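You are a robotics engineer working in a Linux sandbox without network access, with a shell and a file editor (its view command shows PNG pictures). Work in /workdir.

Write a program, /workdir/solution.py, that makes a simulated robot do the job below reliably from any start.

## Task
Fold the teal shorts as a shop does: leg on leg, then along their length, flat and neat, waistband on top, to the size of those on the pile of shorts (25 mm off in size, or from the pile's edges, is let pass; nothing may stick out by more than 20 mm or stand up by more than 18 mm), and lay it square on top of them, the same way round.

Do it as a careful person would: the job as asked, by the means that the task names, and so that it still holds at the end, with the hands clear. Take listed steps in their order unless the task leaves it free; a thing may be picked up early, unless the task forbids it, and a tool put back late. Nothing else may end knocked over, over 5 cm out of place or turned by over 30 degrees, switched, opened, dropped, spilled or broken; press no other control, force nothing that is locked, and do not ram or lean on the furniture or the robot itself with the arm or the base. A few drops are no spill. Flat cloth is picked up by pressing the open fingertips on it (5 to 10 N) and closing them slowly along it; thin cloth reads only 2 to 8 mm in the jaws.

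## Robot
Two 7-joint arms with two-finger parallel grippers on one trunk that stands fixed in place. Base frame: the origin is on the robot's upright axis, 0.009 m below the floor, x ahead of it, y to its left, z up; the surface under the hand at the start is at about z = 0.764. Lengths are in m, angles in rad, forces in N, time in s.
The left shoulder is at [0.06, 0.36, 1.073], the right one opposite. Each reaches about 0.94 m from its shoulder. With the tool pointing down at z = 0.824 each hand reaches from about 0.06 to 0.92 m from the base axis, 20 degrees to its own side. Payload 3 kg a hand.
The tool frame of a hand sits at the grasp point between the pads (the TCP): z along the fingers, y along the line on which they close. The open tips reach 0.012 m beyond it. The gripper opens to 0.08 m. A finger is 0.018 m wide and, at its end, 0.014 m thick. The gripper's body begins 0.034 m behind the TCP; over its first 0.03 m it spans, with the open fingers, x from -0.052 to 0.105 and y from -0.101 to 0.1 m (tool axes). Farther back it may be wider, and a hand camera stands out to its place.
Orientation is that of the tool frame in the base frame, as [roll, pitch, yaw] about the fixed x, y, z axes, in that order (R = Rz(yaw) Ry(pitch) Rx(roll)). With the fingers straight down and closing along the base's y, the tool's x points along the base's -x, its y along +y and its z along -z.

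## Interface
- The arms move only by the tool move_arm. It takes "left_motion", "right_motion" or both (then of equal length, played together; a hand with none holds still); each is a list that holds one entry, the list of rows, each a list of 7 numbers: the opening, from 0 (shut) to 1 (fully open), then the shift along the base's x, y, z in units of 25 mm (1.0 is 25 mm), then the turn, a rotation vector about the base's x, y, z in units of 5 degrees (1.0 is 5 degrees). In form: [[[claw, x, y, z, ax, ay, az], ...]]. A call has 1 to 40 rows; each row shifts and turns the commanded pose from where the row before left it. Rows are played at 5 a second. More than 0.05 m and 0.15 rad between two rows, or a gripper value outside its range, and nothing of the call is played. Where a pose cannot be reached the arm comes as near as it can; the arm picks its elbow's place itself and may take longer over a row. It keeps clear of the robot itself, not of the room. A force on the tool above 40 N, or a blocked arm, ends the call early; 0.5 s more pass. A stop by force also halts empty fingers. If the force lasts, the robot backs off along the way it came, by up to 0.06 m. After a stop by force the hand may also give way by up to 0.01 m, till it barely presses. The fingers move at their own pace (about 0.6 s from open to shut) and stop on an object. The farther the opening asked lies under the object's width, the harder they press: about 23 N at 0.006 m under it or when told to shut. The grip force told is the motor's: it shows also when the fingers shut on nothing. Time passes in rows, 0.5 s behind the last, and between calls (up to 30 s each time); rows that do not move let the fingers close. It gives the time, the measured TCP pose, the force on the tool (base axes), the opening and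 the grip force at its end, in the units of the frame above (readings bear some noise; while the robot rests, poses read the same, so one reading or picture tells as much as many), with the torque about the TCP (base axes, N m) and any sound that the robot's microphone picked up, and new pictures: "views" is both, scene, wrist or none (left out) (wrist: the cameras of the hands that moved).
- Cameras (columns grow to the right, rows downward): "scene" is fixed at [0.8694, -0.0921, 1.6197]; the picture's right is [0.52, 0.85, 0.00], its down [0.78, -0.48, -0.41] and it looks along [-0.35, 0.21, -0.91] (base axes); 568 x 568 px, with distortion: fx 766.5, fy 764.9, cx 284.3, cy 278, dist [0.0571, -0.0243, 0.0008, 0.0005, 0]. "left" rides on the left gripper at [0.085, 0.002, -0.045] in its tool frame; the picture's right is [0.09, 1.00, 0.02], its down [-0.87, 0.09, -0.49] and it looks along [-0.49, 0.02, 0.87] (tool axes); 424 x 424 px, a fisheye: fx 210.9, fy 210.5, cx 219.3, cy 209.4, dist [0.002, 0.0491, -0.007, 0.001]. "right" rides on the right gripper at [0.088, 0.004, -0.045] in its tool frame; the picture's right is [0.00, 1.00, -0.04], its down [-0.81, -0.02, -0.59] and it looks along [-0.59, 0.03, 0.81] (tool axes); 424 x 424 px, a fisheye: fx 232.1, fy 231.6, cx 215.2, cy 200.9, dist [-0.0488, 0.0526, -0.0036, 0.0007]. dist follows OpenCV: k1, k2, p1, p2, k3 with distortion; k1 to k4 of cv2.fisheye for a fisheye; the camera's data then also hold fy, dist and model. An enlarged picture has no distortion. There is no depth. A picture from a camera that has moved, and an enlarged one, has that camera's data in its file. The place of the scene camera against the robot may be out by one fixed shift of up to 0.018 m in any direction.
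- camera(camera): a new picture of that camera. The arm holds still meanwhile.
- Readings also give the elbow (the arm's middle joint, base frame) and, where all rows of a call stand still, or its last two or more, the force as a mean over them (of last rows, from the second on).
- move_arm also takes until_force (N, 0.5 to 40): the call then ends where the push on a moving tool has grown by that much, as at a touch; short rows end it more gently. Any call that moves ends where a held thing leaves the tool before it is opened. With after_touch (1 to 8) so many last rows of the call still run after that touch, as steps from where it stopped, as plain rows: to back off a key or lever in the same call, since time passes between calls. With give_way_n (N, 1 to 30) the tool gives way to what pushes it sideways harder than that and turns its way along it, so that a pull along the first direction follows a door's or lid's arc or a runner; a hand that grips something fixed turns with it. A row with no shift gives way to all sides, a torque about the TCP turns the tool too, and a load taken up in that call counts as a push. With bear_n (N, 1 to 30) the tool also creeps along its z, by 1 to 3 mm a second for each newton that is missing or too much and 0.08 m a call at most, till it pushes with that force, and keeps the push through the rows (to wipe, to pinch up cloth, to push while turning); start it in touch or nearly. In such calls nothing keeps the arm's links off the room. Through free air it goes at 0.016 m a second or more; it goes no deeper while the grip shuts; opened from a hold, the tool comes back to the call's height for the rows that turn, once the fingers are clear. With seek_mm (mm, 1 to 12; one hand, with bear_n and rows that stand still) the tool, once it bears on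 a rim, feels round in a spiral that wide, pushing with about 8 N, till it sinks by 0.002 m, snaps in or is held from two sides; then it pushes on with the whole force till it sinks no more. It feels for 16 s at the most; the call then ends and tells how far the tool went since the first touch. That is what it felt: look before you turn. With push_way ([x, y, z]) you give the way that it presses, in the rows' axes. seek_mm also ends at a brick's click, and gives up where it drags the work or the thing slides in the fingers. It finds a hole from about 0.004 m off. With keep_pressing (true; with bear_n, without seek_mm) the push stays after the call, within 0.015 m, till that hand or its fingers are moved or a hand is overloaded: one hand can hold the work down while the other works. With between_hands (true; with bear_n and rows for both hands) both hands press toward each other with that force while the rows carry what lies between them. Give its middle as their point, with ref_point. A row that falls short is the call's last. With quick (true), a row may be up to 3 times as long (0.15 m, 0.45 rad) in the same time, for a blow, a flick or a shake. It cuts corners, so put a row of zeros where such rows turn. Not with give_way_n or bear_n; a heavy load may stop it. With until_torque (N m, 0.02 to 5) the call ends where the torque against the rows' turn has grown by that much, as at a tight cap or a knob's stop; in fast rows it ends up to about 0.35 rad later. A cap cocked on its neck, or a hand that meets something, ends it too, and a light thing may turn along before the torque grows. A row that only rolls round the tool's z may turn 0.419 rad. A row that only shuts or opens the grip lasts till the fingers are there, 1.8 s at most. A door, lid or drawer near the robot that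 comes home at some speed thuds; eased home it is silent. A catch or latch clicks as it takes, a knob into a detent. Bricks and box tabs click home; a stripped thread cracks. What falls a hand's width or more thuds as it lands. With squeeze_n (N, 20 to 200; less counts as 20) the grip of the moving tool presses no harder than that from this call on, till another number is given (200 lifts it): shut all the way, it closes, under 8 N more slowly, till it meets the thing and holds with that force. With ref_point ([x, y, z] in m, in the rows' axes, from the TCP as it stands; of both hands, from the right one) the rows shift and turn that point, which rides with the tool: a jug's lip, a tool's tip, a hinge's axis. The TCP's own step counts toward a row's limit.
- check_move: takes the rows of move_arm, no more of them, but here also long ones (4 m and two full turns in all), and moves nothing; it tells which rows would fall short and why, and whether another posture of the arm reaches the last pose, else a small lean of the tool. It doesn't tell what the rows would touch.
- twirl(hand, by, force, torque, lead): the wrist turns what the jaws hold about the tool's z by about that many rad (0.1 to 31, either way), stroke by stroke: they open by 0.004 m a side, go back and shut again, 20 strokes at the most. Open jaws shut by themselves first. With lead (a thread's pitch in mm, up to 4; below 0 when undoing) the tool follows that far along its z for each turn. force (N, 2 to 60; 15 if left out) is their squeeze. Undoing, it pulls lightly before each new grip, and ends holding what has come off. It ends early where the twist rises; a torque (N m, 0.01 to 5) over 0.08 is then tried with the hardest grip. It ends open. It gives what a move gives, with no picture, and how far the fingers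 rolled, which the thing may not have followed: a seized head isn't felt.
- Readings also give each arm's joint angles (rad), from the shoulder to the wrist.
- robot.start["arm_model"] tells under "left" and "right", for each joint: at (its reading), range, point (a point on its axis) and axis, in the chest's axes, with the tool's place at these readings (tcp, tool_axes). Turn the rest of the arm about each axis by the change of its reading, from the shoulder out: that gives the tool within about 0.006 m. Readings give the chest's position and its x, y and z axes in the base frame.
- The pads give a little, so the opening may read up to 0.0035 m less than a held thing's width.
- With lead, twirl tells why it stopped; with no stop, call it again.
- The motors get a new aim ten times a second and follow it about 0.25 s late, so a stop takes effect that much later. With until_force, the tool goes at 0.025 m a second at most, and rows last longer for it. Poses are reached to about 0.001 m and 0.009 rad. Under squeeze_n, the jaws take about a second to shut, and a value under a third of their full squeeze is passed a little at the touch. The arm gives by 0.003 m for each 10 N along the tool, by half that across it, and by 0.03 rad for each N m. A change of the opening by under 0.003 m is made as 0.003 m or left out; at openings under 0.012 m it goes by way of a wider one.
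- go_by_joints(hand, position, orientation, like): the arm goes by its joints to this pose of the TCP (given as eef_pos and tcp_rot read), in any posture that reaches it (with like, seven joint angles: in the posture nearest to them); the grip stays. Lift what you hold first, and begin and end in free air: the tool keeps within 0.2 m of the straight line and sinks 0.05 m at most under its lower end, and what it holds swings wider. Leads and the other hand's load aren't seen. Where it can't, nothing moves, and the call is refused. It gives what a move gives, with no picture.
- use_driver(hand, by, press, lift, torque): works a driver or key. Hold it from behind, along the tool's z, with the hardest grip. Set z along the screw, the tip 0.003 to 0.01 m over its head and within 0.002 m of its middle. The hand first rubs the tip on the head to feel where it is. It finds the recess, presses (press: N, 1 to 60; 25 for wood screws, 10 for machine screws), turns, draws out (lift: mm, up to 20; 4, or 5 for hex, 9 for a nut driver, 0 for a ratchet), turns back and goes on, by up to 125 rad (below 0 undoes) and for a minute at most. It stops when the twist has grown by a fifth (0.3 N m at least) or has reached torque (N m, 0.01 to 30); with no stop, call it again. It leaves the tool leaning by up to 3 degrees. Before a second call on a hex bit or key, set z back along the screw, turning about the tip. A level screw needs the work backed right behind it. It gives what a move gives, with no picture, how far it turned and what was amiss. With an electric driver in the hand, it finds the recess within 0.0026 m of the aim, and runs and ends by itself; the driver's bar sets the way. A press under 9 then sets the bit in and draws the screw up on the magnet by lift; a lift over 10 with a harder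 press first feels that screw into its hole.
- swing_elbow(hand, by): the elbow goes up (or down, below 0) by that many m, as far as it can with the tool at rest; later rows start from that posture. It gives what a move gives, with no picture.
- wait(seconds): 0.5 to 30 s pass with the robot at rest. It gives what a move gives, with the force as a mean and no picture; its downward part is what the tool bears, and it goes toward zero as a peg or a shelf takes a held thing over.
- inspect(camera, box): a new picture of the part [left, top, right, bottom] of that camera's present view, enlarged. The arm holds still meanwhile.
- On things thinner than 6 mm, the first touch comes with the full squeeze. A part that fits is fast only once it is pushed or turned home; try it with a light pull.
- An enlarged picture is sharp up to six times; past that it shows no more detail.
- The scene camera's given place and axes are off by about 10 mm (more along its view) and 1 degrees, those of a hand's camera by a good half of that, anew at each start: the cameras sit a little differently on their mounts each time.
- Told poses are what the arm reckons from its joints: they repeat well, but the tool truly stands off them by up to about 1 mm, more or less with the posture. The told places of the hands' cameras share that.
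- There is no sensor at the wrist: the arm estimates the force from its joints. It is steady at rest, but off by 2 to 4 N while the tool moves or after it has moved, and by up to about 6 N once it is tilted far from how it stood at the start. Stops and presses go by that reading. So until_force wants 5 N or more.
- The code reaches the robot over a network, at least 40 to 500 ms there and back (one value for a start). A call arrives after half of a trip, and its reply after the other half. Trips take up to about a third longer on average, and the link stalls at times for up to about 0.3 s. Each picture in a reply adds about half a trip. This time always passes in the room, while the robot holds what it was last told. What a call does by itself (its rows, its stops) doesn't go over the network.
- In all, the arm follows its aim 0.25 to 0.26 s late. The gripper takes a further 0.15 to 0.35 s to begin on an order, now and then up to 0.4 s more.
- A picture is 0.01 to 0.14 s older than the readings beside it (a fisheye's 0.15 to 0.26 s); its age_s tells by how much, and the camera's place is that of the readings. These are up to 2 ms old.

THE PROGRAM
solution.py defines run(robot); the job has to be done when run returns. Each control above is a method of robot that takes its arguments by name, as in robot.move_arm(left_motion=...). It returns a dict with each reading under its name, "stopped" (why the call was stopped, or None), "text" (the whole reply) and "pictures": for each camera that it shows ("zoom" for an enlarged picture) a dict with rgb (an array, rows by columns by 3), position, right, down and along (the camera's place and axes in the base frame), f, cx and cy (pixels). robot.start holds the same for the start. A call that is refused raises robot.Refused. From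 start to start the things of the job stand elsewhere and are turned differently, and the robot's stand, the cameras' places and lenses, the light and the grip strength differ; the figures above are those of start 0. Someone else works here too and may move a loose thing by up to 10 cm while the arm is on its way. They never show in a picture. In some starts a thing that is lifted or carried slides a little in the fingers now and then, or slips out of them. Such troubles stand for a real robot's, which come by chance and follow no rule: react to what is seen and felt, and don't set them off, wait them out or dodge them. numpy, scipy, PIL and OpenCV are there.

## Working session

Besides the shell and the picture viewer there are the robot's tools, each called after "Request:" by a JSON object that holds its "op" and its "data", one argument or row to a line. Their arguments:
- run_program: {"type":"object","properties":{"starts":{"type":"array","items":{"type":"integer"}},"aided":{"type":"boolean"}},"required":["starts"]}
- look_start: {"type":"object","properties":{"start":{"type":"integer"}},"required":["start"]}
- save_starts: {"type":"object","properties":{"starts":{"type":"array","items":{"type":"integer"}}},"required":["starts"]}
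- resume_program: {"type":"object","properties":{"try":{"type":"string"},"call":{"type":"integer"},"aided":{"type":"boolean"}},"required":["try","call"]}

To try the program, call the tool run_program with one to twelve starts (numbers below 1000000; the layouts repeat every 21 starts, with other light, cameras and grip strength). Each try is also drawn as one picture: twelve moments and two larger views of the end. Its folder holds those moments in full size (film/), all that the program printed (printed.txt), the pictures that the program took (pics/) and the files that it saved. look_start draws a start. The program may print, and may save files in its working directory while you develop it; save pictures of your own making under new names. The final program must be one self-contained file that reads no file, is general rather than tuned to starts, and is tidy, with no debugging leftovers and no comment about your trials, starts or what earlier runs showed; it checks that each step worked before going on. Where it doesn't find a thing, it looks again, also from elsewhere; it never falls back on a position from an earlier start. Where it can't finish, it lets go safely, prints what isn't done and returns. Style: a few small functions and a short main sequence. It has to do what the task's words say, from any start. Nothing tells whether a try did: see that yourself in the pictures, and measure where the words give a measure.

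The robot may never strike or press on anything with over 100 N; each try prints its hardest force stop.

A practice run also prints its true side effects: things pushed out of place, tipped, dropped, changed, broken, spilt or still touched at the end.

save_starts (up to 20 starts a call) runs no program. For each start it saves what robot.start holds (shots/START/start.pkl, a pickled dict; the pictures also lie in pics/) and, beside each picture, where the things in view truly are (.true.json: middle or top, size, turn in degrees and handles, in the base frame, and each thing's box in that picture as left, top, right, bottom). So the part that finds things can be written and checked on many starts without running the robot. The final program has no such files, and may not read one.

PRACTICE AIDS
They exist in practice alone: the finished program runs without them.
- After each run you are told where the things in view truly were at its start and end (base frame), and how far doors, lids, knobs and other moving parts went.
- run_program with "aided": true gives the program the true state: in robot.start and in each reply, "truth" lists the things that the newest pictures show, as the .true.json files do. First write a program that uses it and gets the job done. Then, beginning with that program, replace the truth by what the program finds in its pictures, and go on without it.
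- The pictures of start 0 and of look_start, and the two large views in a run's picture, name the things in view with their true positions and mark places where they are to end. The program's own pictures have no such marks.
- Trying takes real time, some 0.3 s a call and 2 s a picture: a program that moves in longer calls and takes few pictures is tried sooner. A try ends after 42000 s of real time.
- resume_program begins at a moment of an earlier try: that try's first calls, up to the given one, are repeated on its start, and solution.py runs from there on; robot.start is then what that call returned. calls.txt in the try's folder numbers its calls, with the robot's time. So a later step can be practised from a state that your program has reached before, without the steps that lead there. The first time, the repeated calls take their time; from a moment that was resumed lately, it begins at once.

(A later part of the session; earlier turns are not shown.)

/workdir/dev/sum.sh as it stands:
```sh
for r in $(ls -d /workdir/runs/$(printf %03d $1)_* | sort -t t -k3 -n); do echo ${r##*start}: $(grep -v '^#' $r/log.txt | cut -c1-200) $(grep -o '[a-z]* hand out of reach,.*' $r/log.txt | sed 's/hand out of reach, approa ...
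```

View /workdir/view/a.jpg

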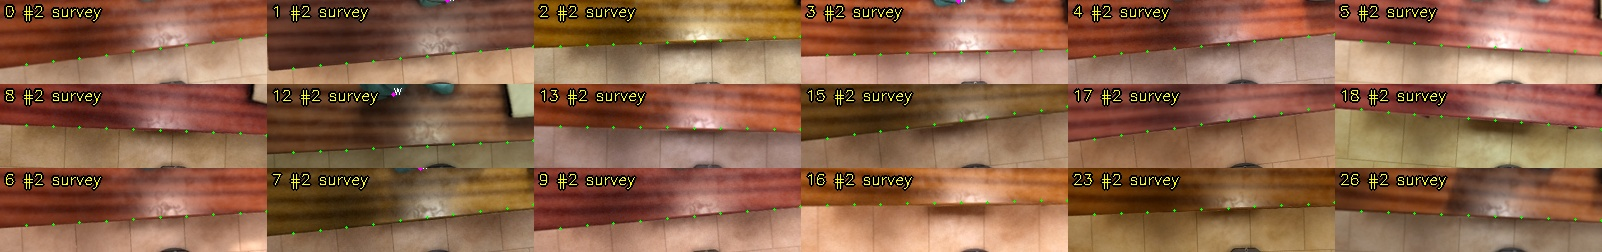

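Request:
{"op": "run_program", "data": {
  "starts": [0,1,2,3,4,5,8,12,13,15,17,18],
  "aided": true
}}

```text
start 0: the program ran to its end; ended at 254 s after 122 calls; force stops 0; side effects: none; picture: runs/049_start0/film.png
truly, at the start (base frame, m): teal shorts middle [0.714, 0.171, 0.796], its own corners (two of the hem, then the upper outer ends) [[0.661, 0.204, 0.765], [0.694, 0.098, 0.765], [0.673, 0.078, 0.789], [0.618, 0.202, 0.768]], the middle of its top edge [0.716, 0.085, 0.809], 19% lying open; folded beige shorts middle [0.74, -0.243, 0.787]; folded blue shorts middle [0.736, -0.25, 0.771]
truly, at the end (base frame, m): teal shorts middle [0.707, -0.191, 0.804], its own corners (two of the hem, then the upper outer ends) [[0.79, -0.355, 0.799], [0.717, -0.018, 0.765], [0.697, -0.204, 0.804], [0.859, -0.282, 0.812]], the middle of its top edge [0.838, -0.103, 0.818], 36% lying open; folded beige shorts middle [0.74, -0.243, 0.786]; folded blue shorts middle [0.736, -0.25, 0.771]

start 1: the program ran to its end; ended at 289 s after 112 calls; force stops 0; side effects: none; picture: runs/049_start1/film.png
truly, at the start (base frame, m): teal shorts middle [0.695, 0.125, 0.778], its own corners (two of the hem, then the upper outer ends) [[0.644, 0.16, 0.747], [0.673, 0.052, 0.747], [0.651, 0.033, 0.772], [0.601, 0.159, 0.751]], the middle of its top edge [0.694, 0.039, 0.791], 19% lying open; folded beige shorts middle [0.712, -0.297, 0.769]; folded blue shorts middle [0.708, -0.304, 0.754]
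truly, at the end (base frame, m): teal shorts middle [0.681, -0.288, 0.786], its own corners (two of the hem, then the upper outer ends) [[0.779, -0.374, 0.778], [0.818, -0.375, 0.79], [0.83, -0.32, 0.789], [0.819, -0.306, 0.792]], the middle of its top edge [0.797, -0.14, 0.792], 29% lying open; folded beige shorts middle [0.712, -0.297, 0.768]; folded blue shorts middle [0.708, -0.304, 0.753]

start 2: the program ran to its end; ended at 316 s after 124 calls; force stops 0; side effects: none; picture: runs/049_start2/film.png
truly, at the start (base frame, m): teal shorts middle [0.72, 0.203, 0.794], its own corners (two of the hem, then the upper outer ends) [[0.67, 0.241, 0.763], [0.694, 0.132, 0.763], [0.671, 0.114, 0.788], [0.627, 0.242, 0.767]], the middle of its top edge [0.714, 0.117, 0.808], 19% lying open; folded beige shorts middle [0.72, -0.212, 0.785]; folded blue shorts middle [0.715, -0.218, 0.77]
truly, at the end (base frame, m): teal shorts middle [0.694, -0.198, 0.801], its own corners (two of the hem, then the upper outer ends) [[0.755, -0.269, 0.789], [0.81, -0.295, 0.802], [0.84, -0.215, 0.8], [0.85, -0.244, 0.801]], the middle of its top edge [0.83, -0.061, 0.797], 28% lying open; folded beige shorts middle [0.72, -0.212, 0.784]; folded blue shorts middle [0.715, -0.218, 0.769]

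start 3: the program ran to its end; ended at 300 s after 130 calls; force stops 0; side effects: none; picture: runs/049_start3/film.png
truly, at the start (base frame, m): teal shorts middle [0.692, 0.186, 0.792], its own corners (two of the hem, then the upper outer ends) [[0.642, 0.224, 0.761], [0.665, 0.115, 0.761], [0.643, 0.097, 0.785], [0.599, 0.226, 0.764]], the middle of its top edge [0.686, 0.1, 0.805], 19% lying open; folded beige shorts middle [0.673, -0.227, 0.783]; folded blue shorts middle [0.669, -0.233, 0.768]
truly, at the end (base frame, m): teal shorts middle [0.647, -0.211, 0.799], its own corners (two of the hem, then the upper outer ends) [[0.725, -0.295, 0.792], [0.786, -0.319, 0.801], [0.786, -0.238, 0.793], [0.786, -0.254, 0.797]], the middle of its top edge [0.777, -0.076, 0.799], 28% lying open; folded beige shorts middle [0.673, -0.227, 0.782]; folded blue shorts middle [0.669, -0.233, 0.767]

start 4: the program ran to its end; ended at 297 s after 140 calls; force stops 0; side effects: none; picture: runs/049_start4/film.png
truly, at the start (base frame, m): teal shorts middle [0.704, 0.277, 0.777], its own corners (two of the hem, then the upper outer ends) [[0.652, 0.312, 0.746], [0.682, 0.205, 0.747], [0.66, 0.186, 0.771], [0.609, 0.311, 0.75]], the middle of its top edge [0.703, 0.191, 0.791], 19% lying open; folded beige shorts middle [0.724, -0.132, 0.768]; folded blue shorts middle [0.72, -0.138, 0.753]
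truly, at the end (base frame, m): teal shorts middle [0.606, 0.317, 0.743], its own corners (two of the hem, then the upper outer ends) [[0.396, 0.588, 0.726], [0.453, 0.084, 0.628], [0.811, 0.123, 0.768], [0.822, 0.459, 0.793]], the middle of its top edge [0.84, 0.299, 0.748], 79% lying open; folded beige shorts middle [0.724, -0.132, 0.768]; folded blue shorts middle [0.72, -0.138, 0.753]

start 5: the program ran to its end; ended at 246 s after 103 calls; force stops 1, the hardest at 40 N; side effects: none; picture: runs/049_start5/film.png
truly, at the start (base frame, m): teal shorts middle [0.698, 0.176, 0.777], its own corners (two of the hem, then the upper outer ends) [[0.652, 0.218, 0.747], [0.665, 0.108, 0.747], [0.641, 0.092, 0.771], [0.61, 0.224, 0.75]], the middle of its top edge [0.684, 0.091, 0.791], 19% lying open; folded beige shorts middle [0.662, -0.231, 0.769]; folded blue shorts middle [0.656, -0.236, 0.753]
truly, at the end (base frame, m): teal shorts middle [0.647, -0.158, 0.784], its own corners (two of the hem, then the upper outer ends) [[0.692, -0.322, 0.782], [0.694, -0.002, 0.748], [0.613, -0.172, 0.784], [0.77, -0.273, 0.787]], the middle of its top edge [0.777, -0.101, 0.794], 32% lying open; folded beige shorts middle [0.662, -0.231, 0.768]; folded blue shorts middle [0.656, -0.236, 0.753]

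start 8: the program ran to its end; ended at 433 s after 194 calls; force stops 0; side effects: none; picture: runs/049_start8/film.png
truly, at the start (base frame, m): teal shorts middle [0.713, 0.218, 0.792], its own corners (two of the hem, then the upper outer ends) [[0.666, 0.26, 0.761], [0.682, 0.149, 0.761], [0.658, 0.133, 0.785], [0.624, 0.265, 0.764]], the middle of its top edge [0.701, 0.133, 0.805], 19% lying open; folded beige shorts middle [0.656, -0.197, 0.783]; folded blue shorts middle [0.651, -0.202, 0.767]
truly, at the end (base frame, m): teal shorts middle [0.612, 0.158, 0.759], its own corners (two of the hem, then the upper outer ends) [[0.648, 0.416, 0.769], [0.448, -0.032, 0.64], [0.791, 0.04, 0.779], [0.778, 0.043, 0.779]], the middle of its top edge [0.822, 0.219, 0.772], 51% lying open; folded beige shorts middle [0.657, -0.197, 0.783]; folded blue shorts middle [0.651, -0.202, 0.767]

start 12: the program ran to its end; ended at 292 s after 134 calls; force stops 0; side effects: teal shorts is still touched; picture: runs/049_start12/film.png
truly, at the start (base frame, m): teal shorts middle [0.661, 0.285, 0.785], its own corners (two of the hem, then the upper outer ends) [[0.61, 0.321, 0.754], [0.637, 0.213, 0.754], [0.615, 0.194, 0.778], [0.567, 0.321, 0.757]], the middle of its top edge [0.658, 0.199, 0.798], 19% lying open; folded beige shorts middle [0.646, -0.132, 0.776]; folded blue shorts middle [0.642, -0.139, 0.76]
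truly, at the end (base frame, m): teal shorts middle [0.588, 0.06, 0.895], its own corners (two of the hem, then the upper outer ends) [[0.499, 0.276, 0.765], [0.59, 0.069, 1.255], [0.617, -0.115, 0.878], [0.577, 0.15, 0.759]], the middle of its top edge [0.615, 0.01, 0.78], 20% lying open

start 13: the program ran to its end; ended at 590 s after 253 calls; force stops 0; side effects: none; picture: runs/049_start13/film.png
truly, at the start (base frame, m): teal shorts middle [0.708, 0.164, 0.794], its own corners (two of the hem, then the upper outer ends) [[0.66, 0.205, 0.763], [0.677, 0.095, 0.763], [0.654, 0.078, 0.787], [0.618, 0.209, 0.766]], the middle of its top edge [0.697, 0.079, 0.807], 19% lying open; folded beige shorts middle [0.678, -0.238, 0.785]; folded blue shorts middle [0.673, -0.244, 0.77]
truly, at the end (base frame, m): teal shorts middle [0.661, -0.225, 0.802], its own corners (two of the hem, then the upper outer ends) [[0.71, -0.295, 0.794], [0.761, -0.339, 0.804], [0.792, -0.249, 0.799], [0.8, -0.274, 0.8]], the middle of its top edge [0.796, -0.095, 0.796], 27% lying open; folded beige shorts middle [0.678, -0.238, 0.783]; folded blue shorts middle [0.673, -0.244, 0.769]

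start 15: the program ran to its end; ended at 350 s after 148 calls; force stops 0; side effects: teal shorts is still touched; picture: runs/049_start15/film.png
truly, at the start (base frame, m): teal shorts middle [0.735, 0.173, 0.785], its own corners (two of the hem, then the upper outer ends) [[0.682, 0.207, 0.754], [0.714, 0.1, 0.754], [0.693, 0.081, 0.779], [0.639, 0.205, 0.758]], the middle of its top edge [0.736, 0.087, 0.799], 19% lying open; folded beige shorts middle [0.762, -0.229, 0.776]; folded blue shorts middle [0.758, -0.235, 0.761]
truly, at the end (base frame, m): teal shorts middle [0.584, 0.599, 0.934], its own corners (two of the hem, then the upper outer ends) [[0.533, 0.564, 1.207], [0.672, 0.534, 0.765], [0.604, 0.763, 0.744], [0.622, 0.504, 0.898]], the middle of its top edge [0.675, 0.638, 0.808], 18% lying open

start 17: the program ran to its end; ended at 368 s after 159 calls; force stops 0; side effects: none; picture: runs/049_start17/film.png
truly, at the start (base frame, m): teal shorts middle [0.727, 0.288, 0.784], its own corners (two of the hem, then the upper outer ends) [[0.674, 0.322, 0.753], [0.706, 0.215, 0.753], [0.685, 0.196, 0.778], [0.631, 0.32, 0.757]], the middle of its top edge [0.728, 0.202, 0.797], 19% lying open; folded beige shorts middle [0.738, -0.134, 0.775]; folded blue shorts middle [0.733, -0.14, 0.76]
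truly, at the end (base frame, m): teal shorts middle [0.818, 0.375, 0.762], its own corners (two of the hem, then the upper outer ends) [[0.669, 0.62, 0.776], [0.836, 0.061, 0.764], [0.63, 0.301, 0.765], [0.843, 0.607, 0.77]], the middle of its top edge [0.733, 0.464, 0.759], 55% lying open; folded beige shorts middle [0.738, -0.134, 0.775]; folded blue shorts middle [0.733, -0.14, 0.76]

start 18: the program ran to its end; ended at 274 s after 122 calls; force stops 0; side effects: none; picture: runs/049_start18/film.png
truly, at the start (base frame, m): teal shorts middle [0.738, 0.183, 0.781], its own corners (two of the hem, then the upper outer ends) [[0.692, 0.226, 0.75], [0.705, 0.115, 0.75], [0.681, 0.1, 0.774], [0.65, 0.232, 0.753]], the middle of its top edge [0.724, 0.098, 0.794], 19% lying open; folded beige shorts middle [0.682, -0.231, 0.772]; folded blue shorts middle [0.677, -0.237, 0.756]
truly, at the end (base frame, m): teal shorts middle [0.796, 0.218, 0.756], its own corners (two of the hem, then the upper outer ends) [[0.92, 0.568, 0.771], [0.486, 0.093, 0.762], [0.92, -0.056, 0.774], [0.693, 0.226, 0.769]], the middle of its top edge [0.807, 0.076, 0.756], 59% lying open; folded beige shorts middle [0.682, -0.231, 0.772]; folded blue shorts middle [0.677, -0.237, 0.756]
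```

```bash
cd /workdir; sh dev/sum.sh 49 | sed -E 's/edges \[\[[^p]*\]\]//; s/pile \[[^]]*\]/pile/g' | cut -c1-700
```

```text
0:  pile 0.612 pile 0.597 span 0.49 open 0.878 [0.016, 0.074, 0.147] span 0.563 open 0.919 [0.039, 0.113, 0.151] span 0.331 open 1.026 [0.003, 0.008, 0.016] too far 0.002 pile 0.6 waist [0.81, 0.186, 0.0] [0.78, 0.0, 0.0] 0.188 before pat [-0.01, -0.266] [0.247, 0.084] EXC [('run', 692), ('pat_flat', 650)] Trouble('the shorts do not lie on the pile as they should')
1:  pile 0.6 pile 0.724 span 0.505 open 0.935 [0.035, 0.098, 0.175] span 0.44 open 0.983 [0.043, 0.109, 0.15] span 0.348 open 1.083 [0.004, 0.009, 0.013] too far -0.018 pile 0.725 waist [0.789, 0.192, 0.0] [0.768, 0.015, 0.0] 0.178 before pat [-0.019, -0.271] [0.248, 0.011] RESULT near/right, far/left [[-0.02, 0.027], [-0.018, 0.004]] EXC [('run', 693), ('check_result', 671)] Trouble('the shorts do not lie square on the pile')
2:  pile 0.736 pile 0.668 span 0.526 open 0.865 [0.008, 0.067, 0.091] span 0.657 open 0.852 [0.032, 0.079, 0.128] span 0.348 open 1.004 [0.002, 0.007, 0.01] too far 0.041 pile 0.663 waist [0.831, 0.198, 0.0] [0.78, 0.018, 0.0] 0.187 waist [0.816, 0.198, 0.0] [0.774, 0.021, 0.0] 0.182 before pat [-0.016, -0.25] [0.259, 0.012] RESULT near/right, far/left [[-0.018, 0.046], [-0.005, 0.001]] EXC [('run', 693), ('check_result', 671)] Trouble('the shorts do not lie square on the pile')
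3:  pile 0.736 pile 0.733 span 0.491 open 0.349 [0.019, 0.085, 0.152] span 0.525 open 0.892 [0.043, 0.102, 0.131] span 0.342 open 0.987 [0.002, 0.005, 0.013] too far -0.001 pile 0.74 waist [0.81, 0.183, 0.0] [0.78, 0.0, 0.0] 0.185 before pat [-0.016, -0.258] [0.246, 0.005] RESULT near/right, far/left [[-0.015, 0.035], [-0.017, 0.003]] EXC [('run', 693), ('check_result', 671)] Trouble('the shorts do not lie square on the pile')
4:  pile 0.74 pile 0.763 span 0.519 open 0.701 [0.008, 0.061, 0.088] span 0.62 open 0.862 [0.034, 0.126, 0.16] span 0.329 open 0.977 [0.003, 0.006, 0.014] too far 0.094 pile 0.767 waist [0.825, 0.27, 0.0] [0.798, 0.126, 0.0] 0.147 Trouble: the waist does not lie corner on corner pile 0.765 span 0.596 open 1.336 [0.033, 0.108, 0.171] span 0.355 open 0.992 [0.002, 0.007, 0.011] Trouble: a pose is out of reach left : row 7 (row 7: joint 1 at its end (1 is at the shoulder); short by 0.022 m and 0.0 rad)']
5:  pile 0.732 pile 0.729 span 0.525 open 0.93 [0.032, 0.076, 0.108] span 0.66 open 0.917 [0.034, 0.089, 0.135] span 0.348 open 1.005 [0.001, 0.004, 0.01] too far -0.019 pile 0.737 waist [0.798, 0.18, 0.0] [0.774, 0.012, 0.0] 0.17 before pat [0.0, -0.251] [0.246, 0.069] EXC [('run', 692), ('pat_flat', 650)] Trouble('the shorts do not lie on the pile as they should')
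8:  pile 0.746 pile 0.742 span 0.508 open 0.824 [0.029, 0.094, 0.167] span 0.54 open 0.952 [0.045, 0.109, 0.145] span 0.35 open 1.042 [0.002, 0.006, 0.014] too far 0.024 pile 0.724 waist [0.813, 0.225, 0.0] [0.774, 0.051, 0.0] 0.178 Trouble: a pose is out of reach pile 0.718 span 0.56 open 1.164 [0.025, 0.076, 0.162] span 0.401 open 1.083 [0.006, 0.045, 0.112] span 0.659 open 0.93 [0.044, 0.103, 0.14] span 0.348 open 1.041 [0.002, 0.009, 0.014] too far 0.031 pile 0.714 waist [0.819, 0.222, 0.0] [0.78, 0.045, 0.0] 0.181 Trouble: a pose is out of reach right : row 5 (row 5: the arm is stretched; short by 0.005 m and 0.0 rad)'] right : row 1 (row 1: the arm is stretched; short by 0.006 m and 0.
12:  pile 0.71 pile 0.733 span 0.243 open 0.823 [0.018, 0.08, 0.161] span 0.302 open 1.08 [0.017, 0.075, 0.191] span 0.542 open 0.887 [0.134, 0.253, 0.283] span 0.384 open 0.925 [0.012, 0.075, 0.094] span 0.66 open -2.252 [0.0, 0.0, 0.0] Trouble: the shorts are not in sight pile 0.735 Trouble: the cloth slipped out of the fingers
13:  pile 0.717 pile 0.716 span 0.335 open 0.874 [0.014, 0.078, 0.123] span 0.53 open 0.93 [0.041, 0.153, 0.219] span 0.623 open 0.912 [0.034, 0.104, 0.217] span 0.339 open 1.009 [0.002, 0.005, 0.008] too far 0.016 pile 0.72 waist [0.831, 0.168, 0.0] [0.792, -0.018, 0.0] 0.19 waist [0.819, 0.171, 0.0] [0.78, -0.015, 0.0] 0.19 Trouble: the folded waist could not be pinched pile 0.713 span 0.545 open 1.041 [0.022, 0.081, 0.148] span 0.396 open 1.033 [0.008, 0.044, 0.095] span 0.645 open 0.93 [0.039, 0.091, 0.14] span 0.336 open 0.999 [0.002, 0.006, 0.011] too far 0.014 pile 0.723 waist [0.828, 0.174, 0.0] [0.786, -0.012, 0.0] 0.191 before pat [-0.007, -0.253] [0.262, -0.002] RESULT near/right,
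15:  pile 0.748 pile 0.746 span 0.379 open 1.042 [0.04, 0.123, 0.196] span 0.437 open 0.918 [0.04, 0.14, 0.245] span 0.328 open 1.019 [0.002, 0.046, 0.088] span 0.481 open 0.984 [0.028, 0.14, 0.203] span 0.614 open 0.966 [0.041, 0.1, 0.161] Trouble: the shorts could not be spread out pile 0.747 span 0.521 open 1.067 [0.01, 0.064, 0.171] Trouble: the cloth slipped out of the fingers
17:  pile 0.711 pile 0.729 span 0.529 open 0.929 [0.011, 0.061, 0.088] span 0.626 open 0.848 [0.041, 0.089, 0.127] span 0.342 open 1.058 [0.002, 0.008, 0.011] too far 0.101 pile 0.735 waist [0.798, 0.255, 0.0] [0.741, 0.063, 0.0] 0.2 waist [0.786, 0.252, 0.0] [0.735, 0.066, 0.0] 0.193 Trouble: the folded waist could not be pinched pile 0.73 span 0.459 open 1.001 [0.018, 0.087, 0.171] span 0.569 open 0.927 [0.045, 0.149, 0.225] Trouble: the shorts lie out of reach
18:  pile 0.703 pile 0.654 span 0.521 open 0.909 [0.032, 0.107, 0.174] Trouble: a corner could not be pinched pile 0.662 span 0.521 open 0.763 [0.022, 0.12, 0.203] span 0.619 open 0.927 [0.041, 0.133, 0.229] span 0.645 open 1.04 [0.033, 0.154, 0.211] Trouble: the shorts lie too bunched for two hands
```

```bash
cd /workdir && ls && cat mk.sh && cat src/a_head.py
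```

```text
dev
mk.sh
pics
runs
shots
solution.py
src
src_038
start0
view
cd /workdir; cat src/a_head.py src/b_arms.py src/c_job.py $1 src/z_dev.py > solution.py; python -c "import solution"; date
"""Fold the teal shorts and lay them on the pile of folded shorts."""
from contextlib import suppress

import cv2
import numpy as np
from scipy.ndimage import distance_transform_edt, map_coordinates
from scipy.optimize import minimize
from scipy.spatial.transform import Rotation

HANDS = ("left", "right")
OTHER = {"left": "right", "right": "left"}
SIDE = {"left": 1, "right": -1}
X, Y, Z = np.eye(3)
NOMINAL_TABLE = 0.76  # only for the first look; the table is then felt
BOTH_LEGS = 0.004  # least opening with both waist corners in the jaws
DOWN = Rotation.from_matrix([[-1, 0, 0], [0, 1, 0], [0, 0, -1]])

# Top views are maps of the table: rows run along x, columns along y.
MAP_ORIGIN, MAP_CELL, MAP_SHAPE = np.array([0.24, -0.66]), 0.003, (300, 500)

# Outline of folded shorts: along the centre fold towards the waistband, and to the left.
FOLDED = np.array([[0, 0], [0.265, 0], [0.265, -0.185], [0.197, -0.203],
                   [0.197, -0.283], [0.182, -0.3], [0, -0.272]])
# Outline of open shorts from the middle of the waistband, in the same directions.
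HALF = np.array([[0, -0.183], [-0.04, -0.187], [-0.15, -0.22], [-0.28, -0.25],
                 [-0.44, -0.29], [-0.47, -0.04], [-0.31, -0.02], [-0.28, -0.003]])
OPEN = np.r_[HALF, HALF[::-1] * [1, -1]]
PILE_MIDDLE, PILE_HEIGHT = np.array([0.13, -0.14]), 0.031


class Trouble(Exception):
    """A step has not worked."""


# ---------------------------------------------------------------- geometry

def unit(v):
    return np.asarray(v, float) / (np.linalg.norm(v) + 1e-12)


def heading(degrees):
    return np.array([np.cos(np.radians(degrees)), np.sin(np.radians(degrees)), 0])


def bearing(v):
    return np.degrees(np.arctan2(v[1], v[0]))


def at(xy, z):
    return np.array([xy[0], xy[1], z])


def tool(yaw, lean=0, towards=0):
    """Fingers down, turned by yaw, their tips leaning towards a bearing (degrees)."""
    tilt = Rotation.from_rotvec(np.radians(lean) * heading(towards - 90))
    return tilt * Rotation.from_euler("z", yaw, degrees=True) * DOWN


def placed(points, pose):
    """Plane points after a pose (x, y, turn in degrees, scale)."""
    axes = np.array([heading(pose[2])[:2], heading(pose[2] + 90)[:2]])
    return np.asarray(pose[:2]) + pose[3] * np.asarray(points) @ axes


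def unplaced(points, pose):
    """The inverse of placed."""
    return placed(np.subtract(points, pose[:2]), (0, 0, -pose[2], 1 / pose[3]))


def along_edges(polygon, spacing=0.006):
    """Points along a clockwise polygon and the inward normal at each."""
    points, normals = [], []
    for a, b in zip(polygon, np.roll(polygon, -1, axis=0)):
        count = max(1, int(np.linalg.norm(b - a) / spacing))
        points += [a + (b - a) * (k + 0.5) / count for k in range(count)]
        normals += [unit(b - a)[::-1] * [1, -1]] * count
    return np.array(points), np.array(normals)


def refined(pose, cost):
    """The pose of least cost near a first guess."""
    simplex = [pose, *pose + np.diag([0.005, 0.005, 2, 0.02])]
    return minimize(cost, pose, method="Nelder-Mead", options={"initial_simplex": simplex, "maxfev": 150}).x


# ---------------------------------------------------------------- seeing

def project(picture, points):
    """Pixels at which points of the base frame show in a hand camera's picture."""
    offset = np.asarray(points, float) - picture["position"]
    x, y, z = (offset @ picture[axis] for axis in ("right", "down", "along"))
    radius = np.hypot(x, y) + 1e-9
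    angle = np.arctan2(radius, z)
    stretch = angle * np.polyval([*picture["dist"][::-1], 1], angle ** 2) / radius
    pixels = np.stack([x * stretch * picture["f"] + picture["cx"],
                       y * stretch * picture["fy"] + picture["cy"]], axis=-1)
    return np.where(angle[..., None] < 1.05, pixels, -99).astype(np.float32)


def level(z):
    """The map's points at height z."""
    xy = MAP_ORIGIN + np.moveaxis(np.indices(MAP_SHAPE), 0, -1) * MAP_CELL
    return np.dstack([xy, np.full(MAP_SHAPE, z)])


def colours(picture, grid):
    """Log colours that a picture shows at a grid of points, and where they are known."""
    pixels = project(picture, grid)
    rgb = cv2.GaussianBlur(np.asarray(picture["rgb"], np.float32), (0, 0), 0.7)
    known = ((pixels > 2) & (pixels < np.array(rgb.shape[1::-1]) - 3)).all(axis=-1)
    view = cv2.remap(rgb, pixels, None, cv2.INTER_LINEAR)
    return np.log(view + 12), known & (view.max(axis=-1) > 8)


def sample(image, xy):
    cells = np.moveaxis((np.asarray(xy)[..., :2] - MAP_ORIGIN) / MAP_CELL, -1, 0)
    return map_coordinates(np.asarray(image, np.float32), cells, order=1)


def paling(picture, z, blur):
    """Maps of how sharply the view grows paler along x and along y, each within 1."""
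    view, known = colours(picture, level(z))
    slopes = np.array(np.gradient(cv2.GaussianBlur(view @ [-0.5, 1, 0.5], (0, 0), blur)))
    known = cv2.erode(known.astype(np.uint8), np.ones((11, 11)))
    return (known * slopes / (np.hypot(*slopes) + 0.08 / blur)).astype(np.float32)


def edge_fit(slopes, points, normals, pose):
    """How well an outline at a pose lies on edges that are paler inside."""
    where, inward = placed(points, pose), placed(normals, (0, 0, pose[2], 1))
    return np.mean(sum(sample(slopes[k], where) * inward[:, k] for k in (0, 1)))


def find_pile(picture, z):
    """Pose of the folded outline in a picture, and the quality of the fit."""
    points, normals = along_edges(FOLDED)
    coarse, fine = paling(picture, z, 2.0), paling(picture, z, 0.8)
    guesses = []
    for turn in range(-44, 45, 4):
        where, inward = placed(points, (0, 0, turn, 1)), placed(normals, (0, 0, turn, 1))
        cells = np.round((where - where.min(axis=0)) / MAP_CELL).astype(int)
        stencil = np.zeros((*cells.max(axis=0) + 1, 2), np.float32)
        stencil[tuple(cells.T)] = inward
        score = cv2.matchTemplate(np.dstack(coarse), stencil, cv2.TM_CCORR)
        corner = MAP_ORIGIN + MAP_CELL * np.array(np.unravel_index(score.argmax(), score.shape))
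        guesses.append((score.max(), *corner - where.min(axis=0), turn, 1))
    pose = refined(max(guesses)[1:], lambda p: -edge_fit(coarse, points, normals, p))
    pose = refined(pose, lambda p: -edge_fit(fine, points, normals, p))
    return pose, edge_fit(fine, points, normals, pose)


def find_table_edge(picture, z):
    """The table's near edge as x = offset + slope * y, and its contrast."""
    view, known = colours(picture, level(z))
    tones = np.moveaxis(view @ [[0.3, -2, 0], [0.4, 2, -1], [0.3, 0, 1]], -1, 0)
    xs = np.arange(0.3, 0.62, MAP_CELL)
    ys = picture["position"][1] + np.arange(-0.3, 0.3, 0.006)
    lines = []
    for slope in np.arange(-0.2, 0.201, 0.01):
        where = np.dstack(np.broadcast_arrays(xs[:, None] + slope * (ys - ys.mean()), ys))
        strip = np.where(sample(known, where) > 0.99, [sample(tone, where) for tone in tones], np.nan)
        steps = [np.nan_to_num(np.roll(strip, k, axis=1) - np.roll(strip, -k, axis=1)) for k in (1, 3, 6)]
        contrast = np.sqrt(np.linalg.norm(steps, axis=1).min(axis=0)).mean(axis=1)[6:-6]
        lines.append((contrast.max(), xs[6 + contrast.argmax()] - slope * ys.mean(), slope))
    contrast, offset, slope = max(lines)
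    return (offset, slope), contrast


def teal_patch(picture, grid):
    """Which points of a grid show the picture's largest teal patch."""
    view, known = colours(picture, grid)
    green, blue = view[..., 1] - view[..., 0], view[..., 2] - view[..., 1]
    hue = known & (green + blue > 0.03) & (blue < 0.8 * green + 0.1)
    sure = hue & (green > 0.12)
    if sure.sum() < 100:
        return np.zeros_like(sure)
    teal = (hue & (green > max(0.04, np.median(green[sure]) - 0.26))).astype(np.uint8)
    teal = cv2.morphologyEx(teal, cv2.MORPH_OPEN, cv2.getStructuringElement(cv2.MORPH_CROSS, (3, 3)))
    teal = cv2.morphologyEx(teal, cv2.MORPH_CLOSE, np.ones((3, 3)))
    patches = cv2.findContours(teal, cv2.RETR_EXTERNAL, cv2.CHAIN_APPROX_NONE)[0]
    return cv2.drawContours(0 * teal, sorted(patches, key=cv2.contourArea)[-1:], -1, 1, -1) > 0


def points_of(mask):
    return MAP_ORIGIN + np.argwhere(mask) * MAP_CELL


def corner(cloth, towards, depth):
    """The point that lies by depth inside the cloth's outermost corner towards a bearing."""
    tip = cloth[(cloth @ heading(towards)[:2]).argmax()]
    around = cloth[np.linalg.norm(cloth - tip, axis=1) < 0.045]
    return tip + depth * unit(around.mean(axis=0) - tip)


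def outside(mask):
    """Map of the distance to a patch's outline, below zero inside it."""
    return MAP_CELL * np.where(mask, 0.5 - distance_transform_edt(mask), distance_transform_edt(~mask) - 0.5)



def find_open_shorts(mask, edge):
    """Pose of the waistband's middle if the shorts lie open with it far from the robot."""
    cloth, distance = points_of(mask), outside(mask)
    left, right = corner(cloth, 35, 0), corner(cloth, -35, 0)
    pose = (*(left + right) / 2, bearing(left - right) - 90, 1)
    points = along_edges(OPEN)[0]
    points = points[placed(points, pose)[:, 0] > edge + 0.035]

    def errors(pose):
        return abs(sample(distance, placed(points, (*pose[:3], np.clip(pose[3], 0.93, 1.07)))))
    if len(points) < 100:
        return None
    pose = refined(pose, lambda p: np.minimum(errors(p), 0.03).mean())
    print("open", pose[3], np.percentile(errors(pose), [50, 90, 100]))  # DEV
    return pose if np.percentile(errors(pose), 90) < 0.018 else None
```

```bash
cd /workdir && cat src/b_arms.py && cat src/z_dev.py
```

```text
# ---------------------------------------------------------------- moving

def shoulder(hand):
    return np.array([0.06, 0.36 * SIDE[hand], 1.073])


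def reaching(hand, position, yaw):
    """A pose at a position, leaning away from the shoulder no more than the reach asks."""
    offset = position - shoulder(hand)
    leans = np.radians(np.arange(76))
    wrist = np.hypot(np.hypot(*offset[:2]) - 0.21 * np.sin(leans) - 0.088 * np.cos(leans),
                     offset[2] + 0.21 * np.cos(leans) - 0.088 * np.sin(leans))
    beyond = np.maximum(wrist - 0.705, 0)
    return position - beyond.min() * unit(offset), tool(yaw, beyond.argmin(), bearing(offset))


def tip_drop(rotation, opening):
    """How far the lowest fingertip corner lies under the TCP."""
    return np.abs(rotation.as_matrix()[2]) @ [0.009, 0.04 * opening + 0.014, 0.012]


class Arms:
    """The two arms, their last readings and what is known of the table that they work on."""

    def __init__(self, robot):
        self.robot, self.reading = robot, robot.start
        self.opening = dict.fromkeys(HANDS, 1.0)
        self.holding = set()
        self.table = self.edge = self.pile = None

    def position(self, hand):
        return np.array(self.reading[hand + "_eef_pos"])

    def rotation(self, hand):
        return Rotation.from_euler("xyz", self.reading[hand + "_tcp_rot"])

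    def width(self, hand):
        return self.reading[hand + "_width"]

    def span(self):
        return np.linalg.norm(self.position("left") - self.position("right"))

    def shifted(self, hands, shift):
        return {hand: (self.position(hand) + shift, self.rotation(hand)) for hand in hands}

    def over(self, hand, xy, height, yaw=0):
        return {hand: reaching(hand, at(xy, self.table + height), yaw)}

    def picture(self, hand):
        return self.robot.camera(camera=hand)["pictures"][hand]

    def shorts(self, hand, height=0.01):
        """Map of the teal shorts as a hand's camera sees them now."""
        mask = teal_patch(self.picture(hand), level(self.table + height))
        if mask.sum() < 300:
            raise Trouble("the shorts are not in sight")
        return mask

    def rows(self, ways, step):
        """Motion rows through waypoints, each {hand: (position, rotation)}."""
        poses = self.shifted({hand for way in ways for hand in way}, 0)
        rows = {hand: [] for hand in poses}
        for way in ways:
            goals = poses | way
            legs = {hand: np.r_[(goals[hand][0] - position) / 0.025,
                                (goals[hand][1] * rotation.inv()).as_rotvec(degrees=True) / 5]
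                    for hand, (position, rotation) in poses.items()}
            count = 1 + int(max(max(np.linalg.norm(leg[:3]) * 0.025 / step, np.linalg.norm(leg[3:]) / 1.68)
                                for leg in legs.values()))
            for hand, leg in legs.items():
                rows[hand] += [[self.opening[hand], *(leg / count).tolist()]] * count
            poses = goals
        return rows

    def play(self, rows, may_touch=False, **options):
        """Play each hand's rows. Tells whether a touch ended them, where that is allowed."""
        for first in range(0, max(map(len, rows.values())), 40):
            motions = {hand + "_motion": [part[first:first + 40]] for hand, part in rows.items()}
            self.reading = self.robot.move_arm(**motions, **options)
            lost = {hand for hand in self.holding if self.width(hand) < 0.0008}
            self.holding -= lost
            if lost:
                raise Trouble("the cloth slipped out of the fingers")
            if self.reading["stopped"] and may_touch:
                return True
            if self.reading["stopped"] or "out of reach" in self.reading["text"]:
                raise Trouble(self.reading["stopped"] or "a pose is out of reach")
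        return False

    def move(self, *ways, step=0.048, **options):
        return self.play(self.rows(ways, step), **options)

    def grip(self, hands, opening):
        self.opening.update(dict.fromkeys(hands, opening))
        self.holding -= set(hands)
        self.move(self.shifted(hands, 0), may_touch=True)

    def let_go(self, hands, opening=0.5):
        self.grip(hands, opening)
        self.move({hand: (reaching(hand, position, 0)[0], rotation)
                   for hand, (position, rotation) in self.shifted(hands, 0.1 * Z).items()})

    def pinch(self, poses, opening, inward=0 * X, base=0.0):
        """Set the open fingertips down on the cloth and close them slowly along it. Tells whether all hold.

        At an edge, the finger on its inward side keeps its place, so that the layers stay level.
        """
        self.opening.update(dict.fromkeys(poses, opening))

        def above(height):
            return {hand: (at(position, self.table + base + tip_drop(rotation, opening) + height), rotation)
                    for hand, (position, rotation) in poses.items()}
        self.move(above(0.1), above(0.025))
        self.move(above(0.001), step=0.006, until_force=20, may_touch=True)
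        openings = np.linspace(opening, 0.16, 7)[1:]
        shift = inward * (0.04 * opening - 0.004) / 0.025 / len(openings)
        rows = [[width, *(shift * (k > 0)).tolist(), 0, 0, 0] for k, width in enumerate([*openings.tolist(), 0])]
        self.play(dict.fromkeys(poses, rows), may_touch=True)
        self.grip(poses, 0)
        self.move(self.shifted(poses, 0.015 * Z), step=0.005, may_touch=True)
        self.holding |= {hand for hand in poses if self.width(hand) > 0.0015}
        return set(poses) <= self.holding

# ================= development wrapper
import os as _os, time as _time, pickle as _pickle, traceback as _tb, sys as _sys
START=int(_os.getcwd().split('start')[-1].split('_')[0]) if 'start' in _os.getcwd() else 0
_EV=[]
def LOG(*a):
    with open('log.txt','a') as f: f.write(' '.join(str(np.round(x,3).tolist()) if isinstance(x,(np.ndarray,float)) else str(x) for x in a)+'\n')
print=LOG
class _Proxy:
    def __init__(s,r):
        s.r=r; s.start=r.start; s.Refused=r.Refused; s.t0=_time.time(); s.n=0; s.truth={}
        if 'left_eef_pos' not in s.start: s.start=r.wait(seconds=0.5)
    def __getattr__(s,name):
        def call(**kw):
            who='/'.join([f.name for f in _tb.extract_stack()[:-1] if f.filename==_tb.extract_stack()[-1].filename and f.name not in('run','move','play','picture','_p','shorts','look_down','go','<dictcomp>')][-3:])
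            try: r=getattr(s.r,name)(**kw)
            except s.r.Refused as e: LOG('REFUSED',name,who,str(e)[:200]); raise
            s.n+=1
            if r.get('pictures'): s.truth={t['name'].split()[-2]:t for t in r.get('truth',[]) if len(t['name'].split())>1}
            if 'left_eef_pos' in r:
                extra=[l for l in r['text'].split('\n') if not l.startswith(('left_','right_','t:','chest','stop','left joints','right joints'))]
                LOG(f"#{s.n} {_time.time()-s.t0:.0f}|{r['t']:.0f} {who}",*[f"{h[0]}({' '.join('%.3f'%v for v in r[h+'_eef_pos'])}) F{np.linalg.norm(r[h+'_contact_force']):.0f} w{r[h+'_width']*1e3:.1f}" for h in HANDS],(r['stopped'] or '')[:160],str(extra)[:260] if extra else '')
                _EV.append(('read',s.n,who,{k:v for k,v in r.items() if k.startswith(('left_','right_'))}))
            for c,p in (r.get('pictures') or {}).items():
                _EV.append(('pic',s.n,who,c,dict(p),s.truth))
            return r
        return call
_pinch=Arms.pinch
def _p(self,poses,*a,**k):
    _EV.append(('pinch',{h:(p,R.as_matrix()) for h,(p,R) in poses.items()})); return _pinch(self,poses,*a,**k)
Arms.pinch=_p
_init=Arms.__init__
def _i(self,*a):
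    global _A; _A=self; _init(self,*a)
Arms.__init__=_i
_run=run
def run(robot):
    try: _run(_Proxy(robot))
    except Exception as e: LOG('EXC',[(f.name,f.lineno) for f in _tb.extract_tb(e.__traceback__)][1:],repr(e))
    _pickle.dump(dict(ev=_EV,table=_A.table,edge=_A.edge,pile=_A.pile),open('ev.pkl','wb'))
```

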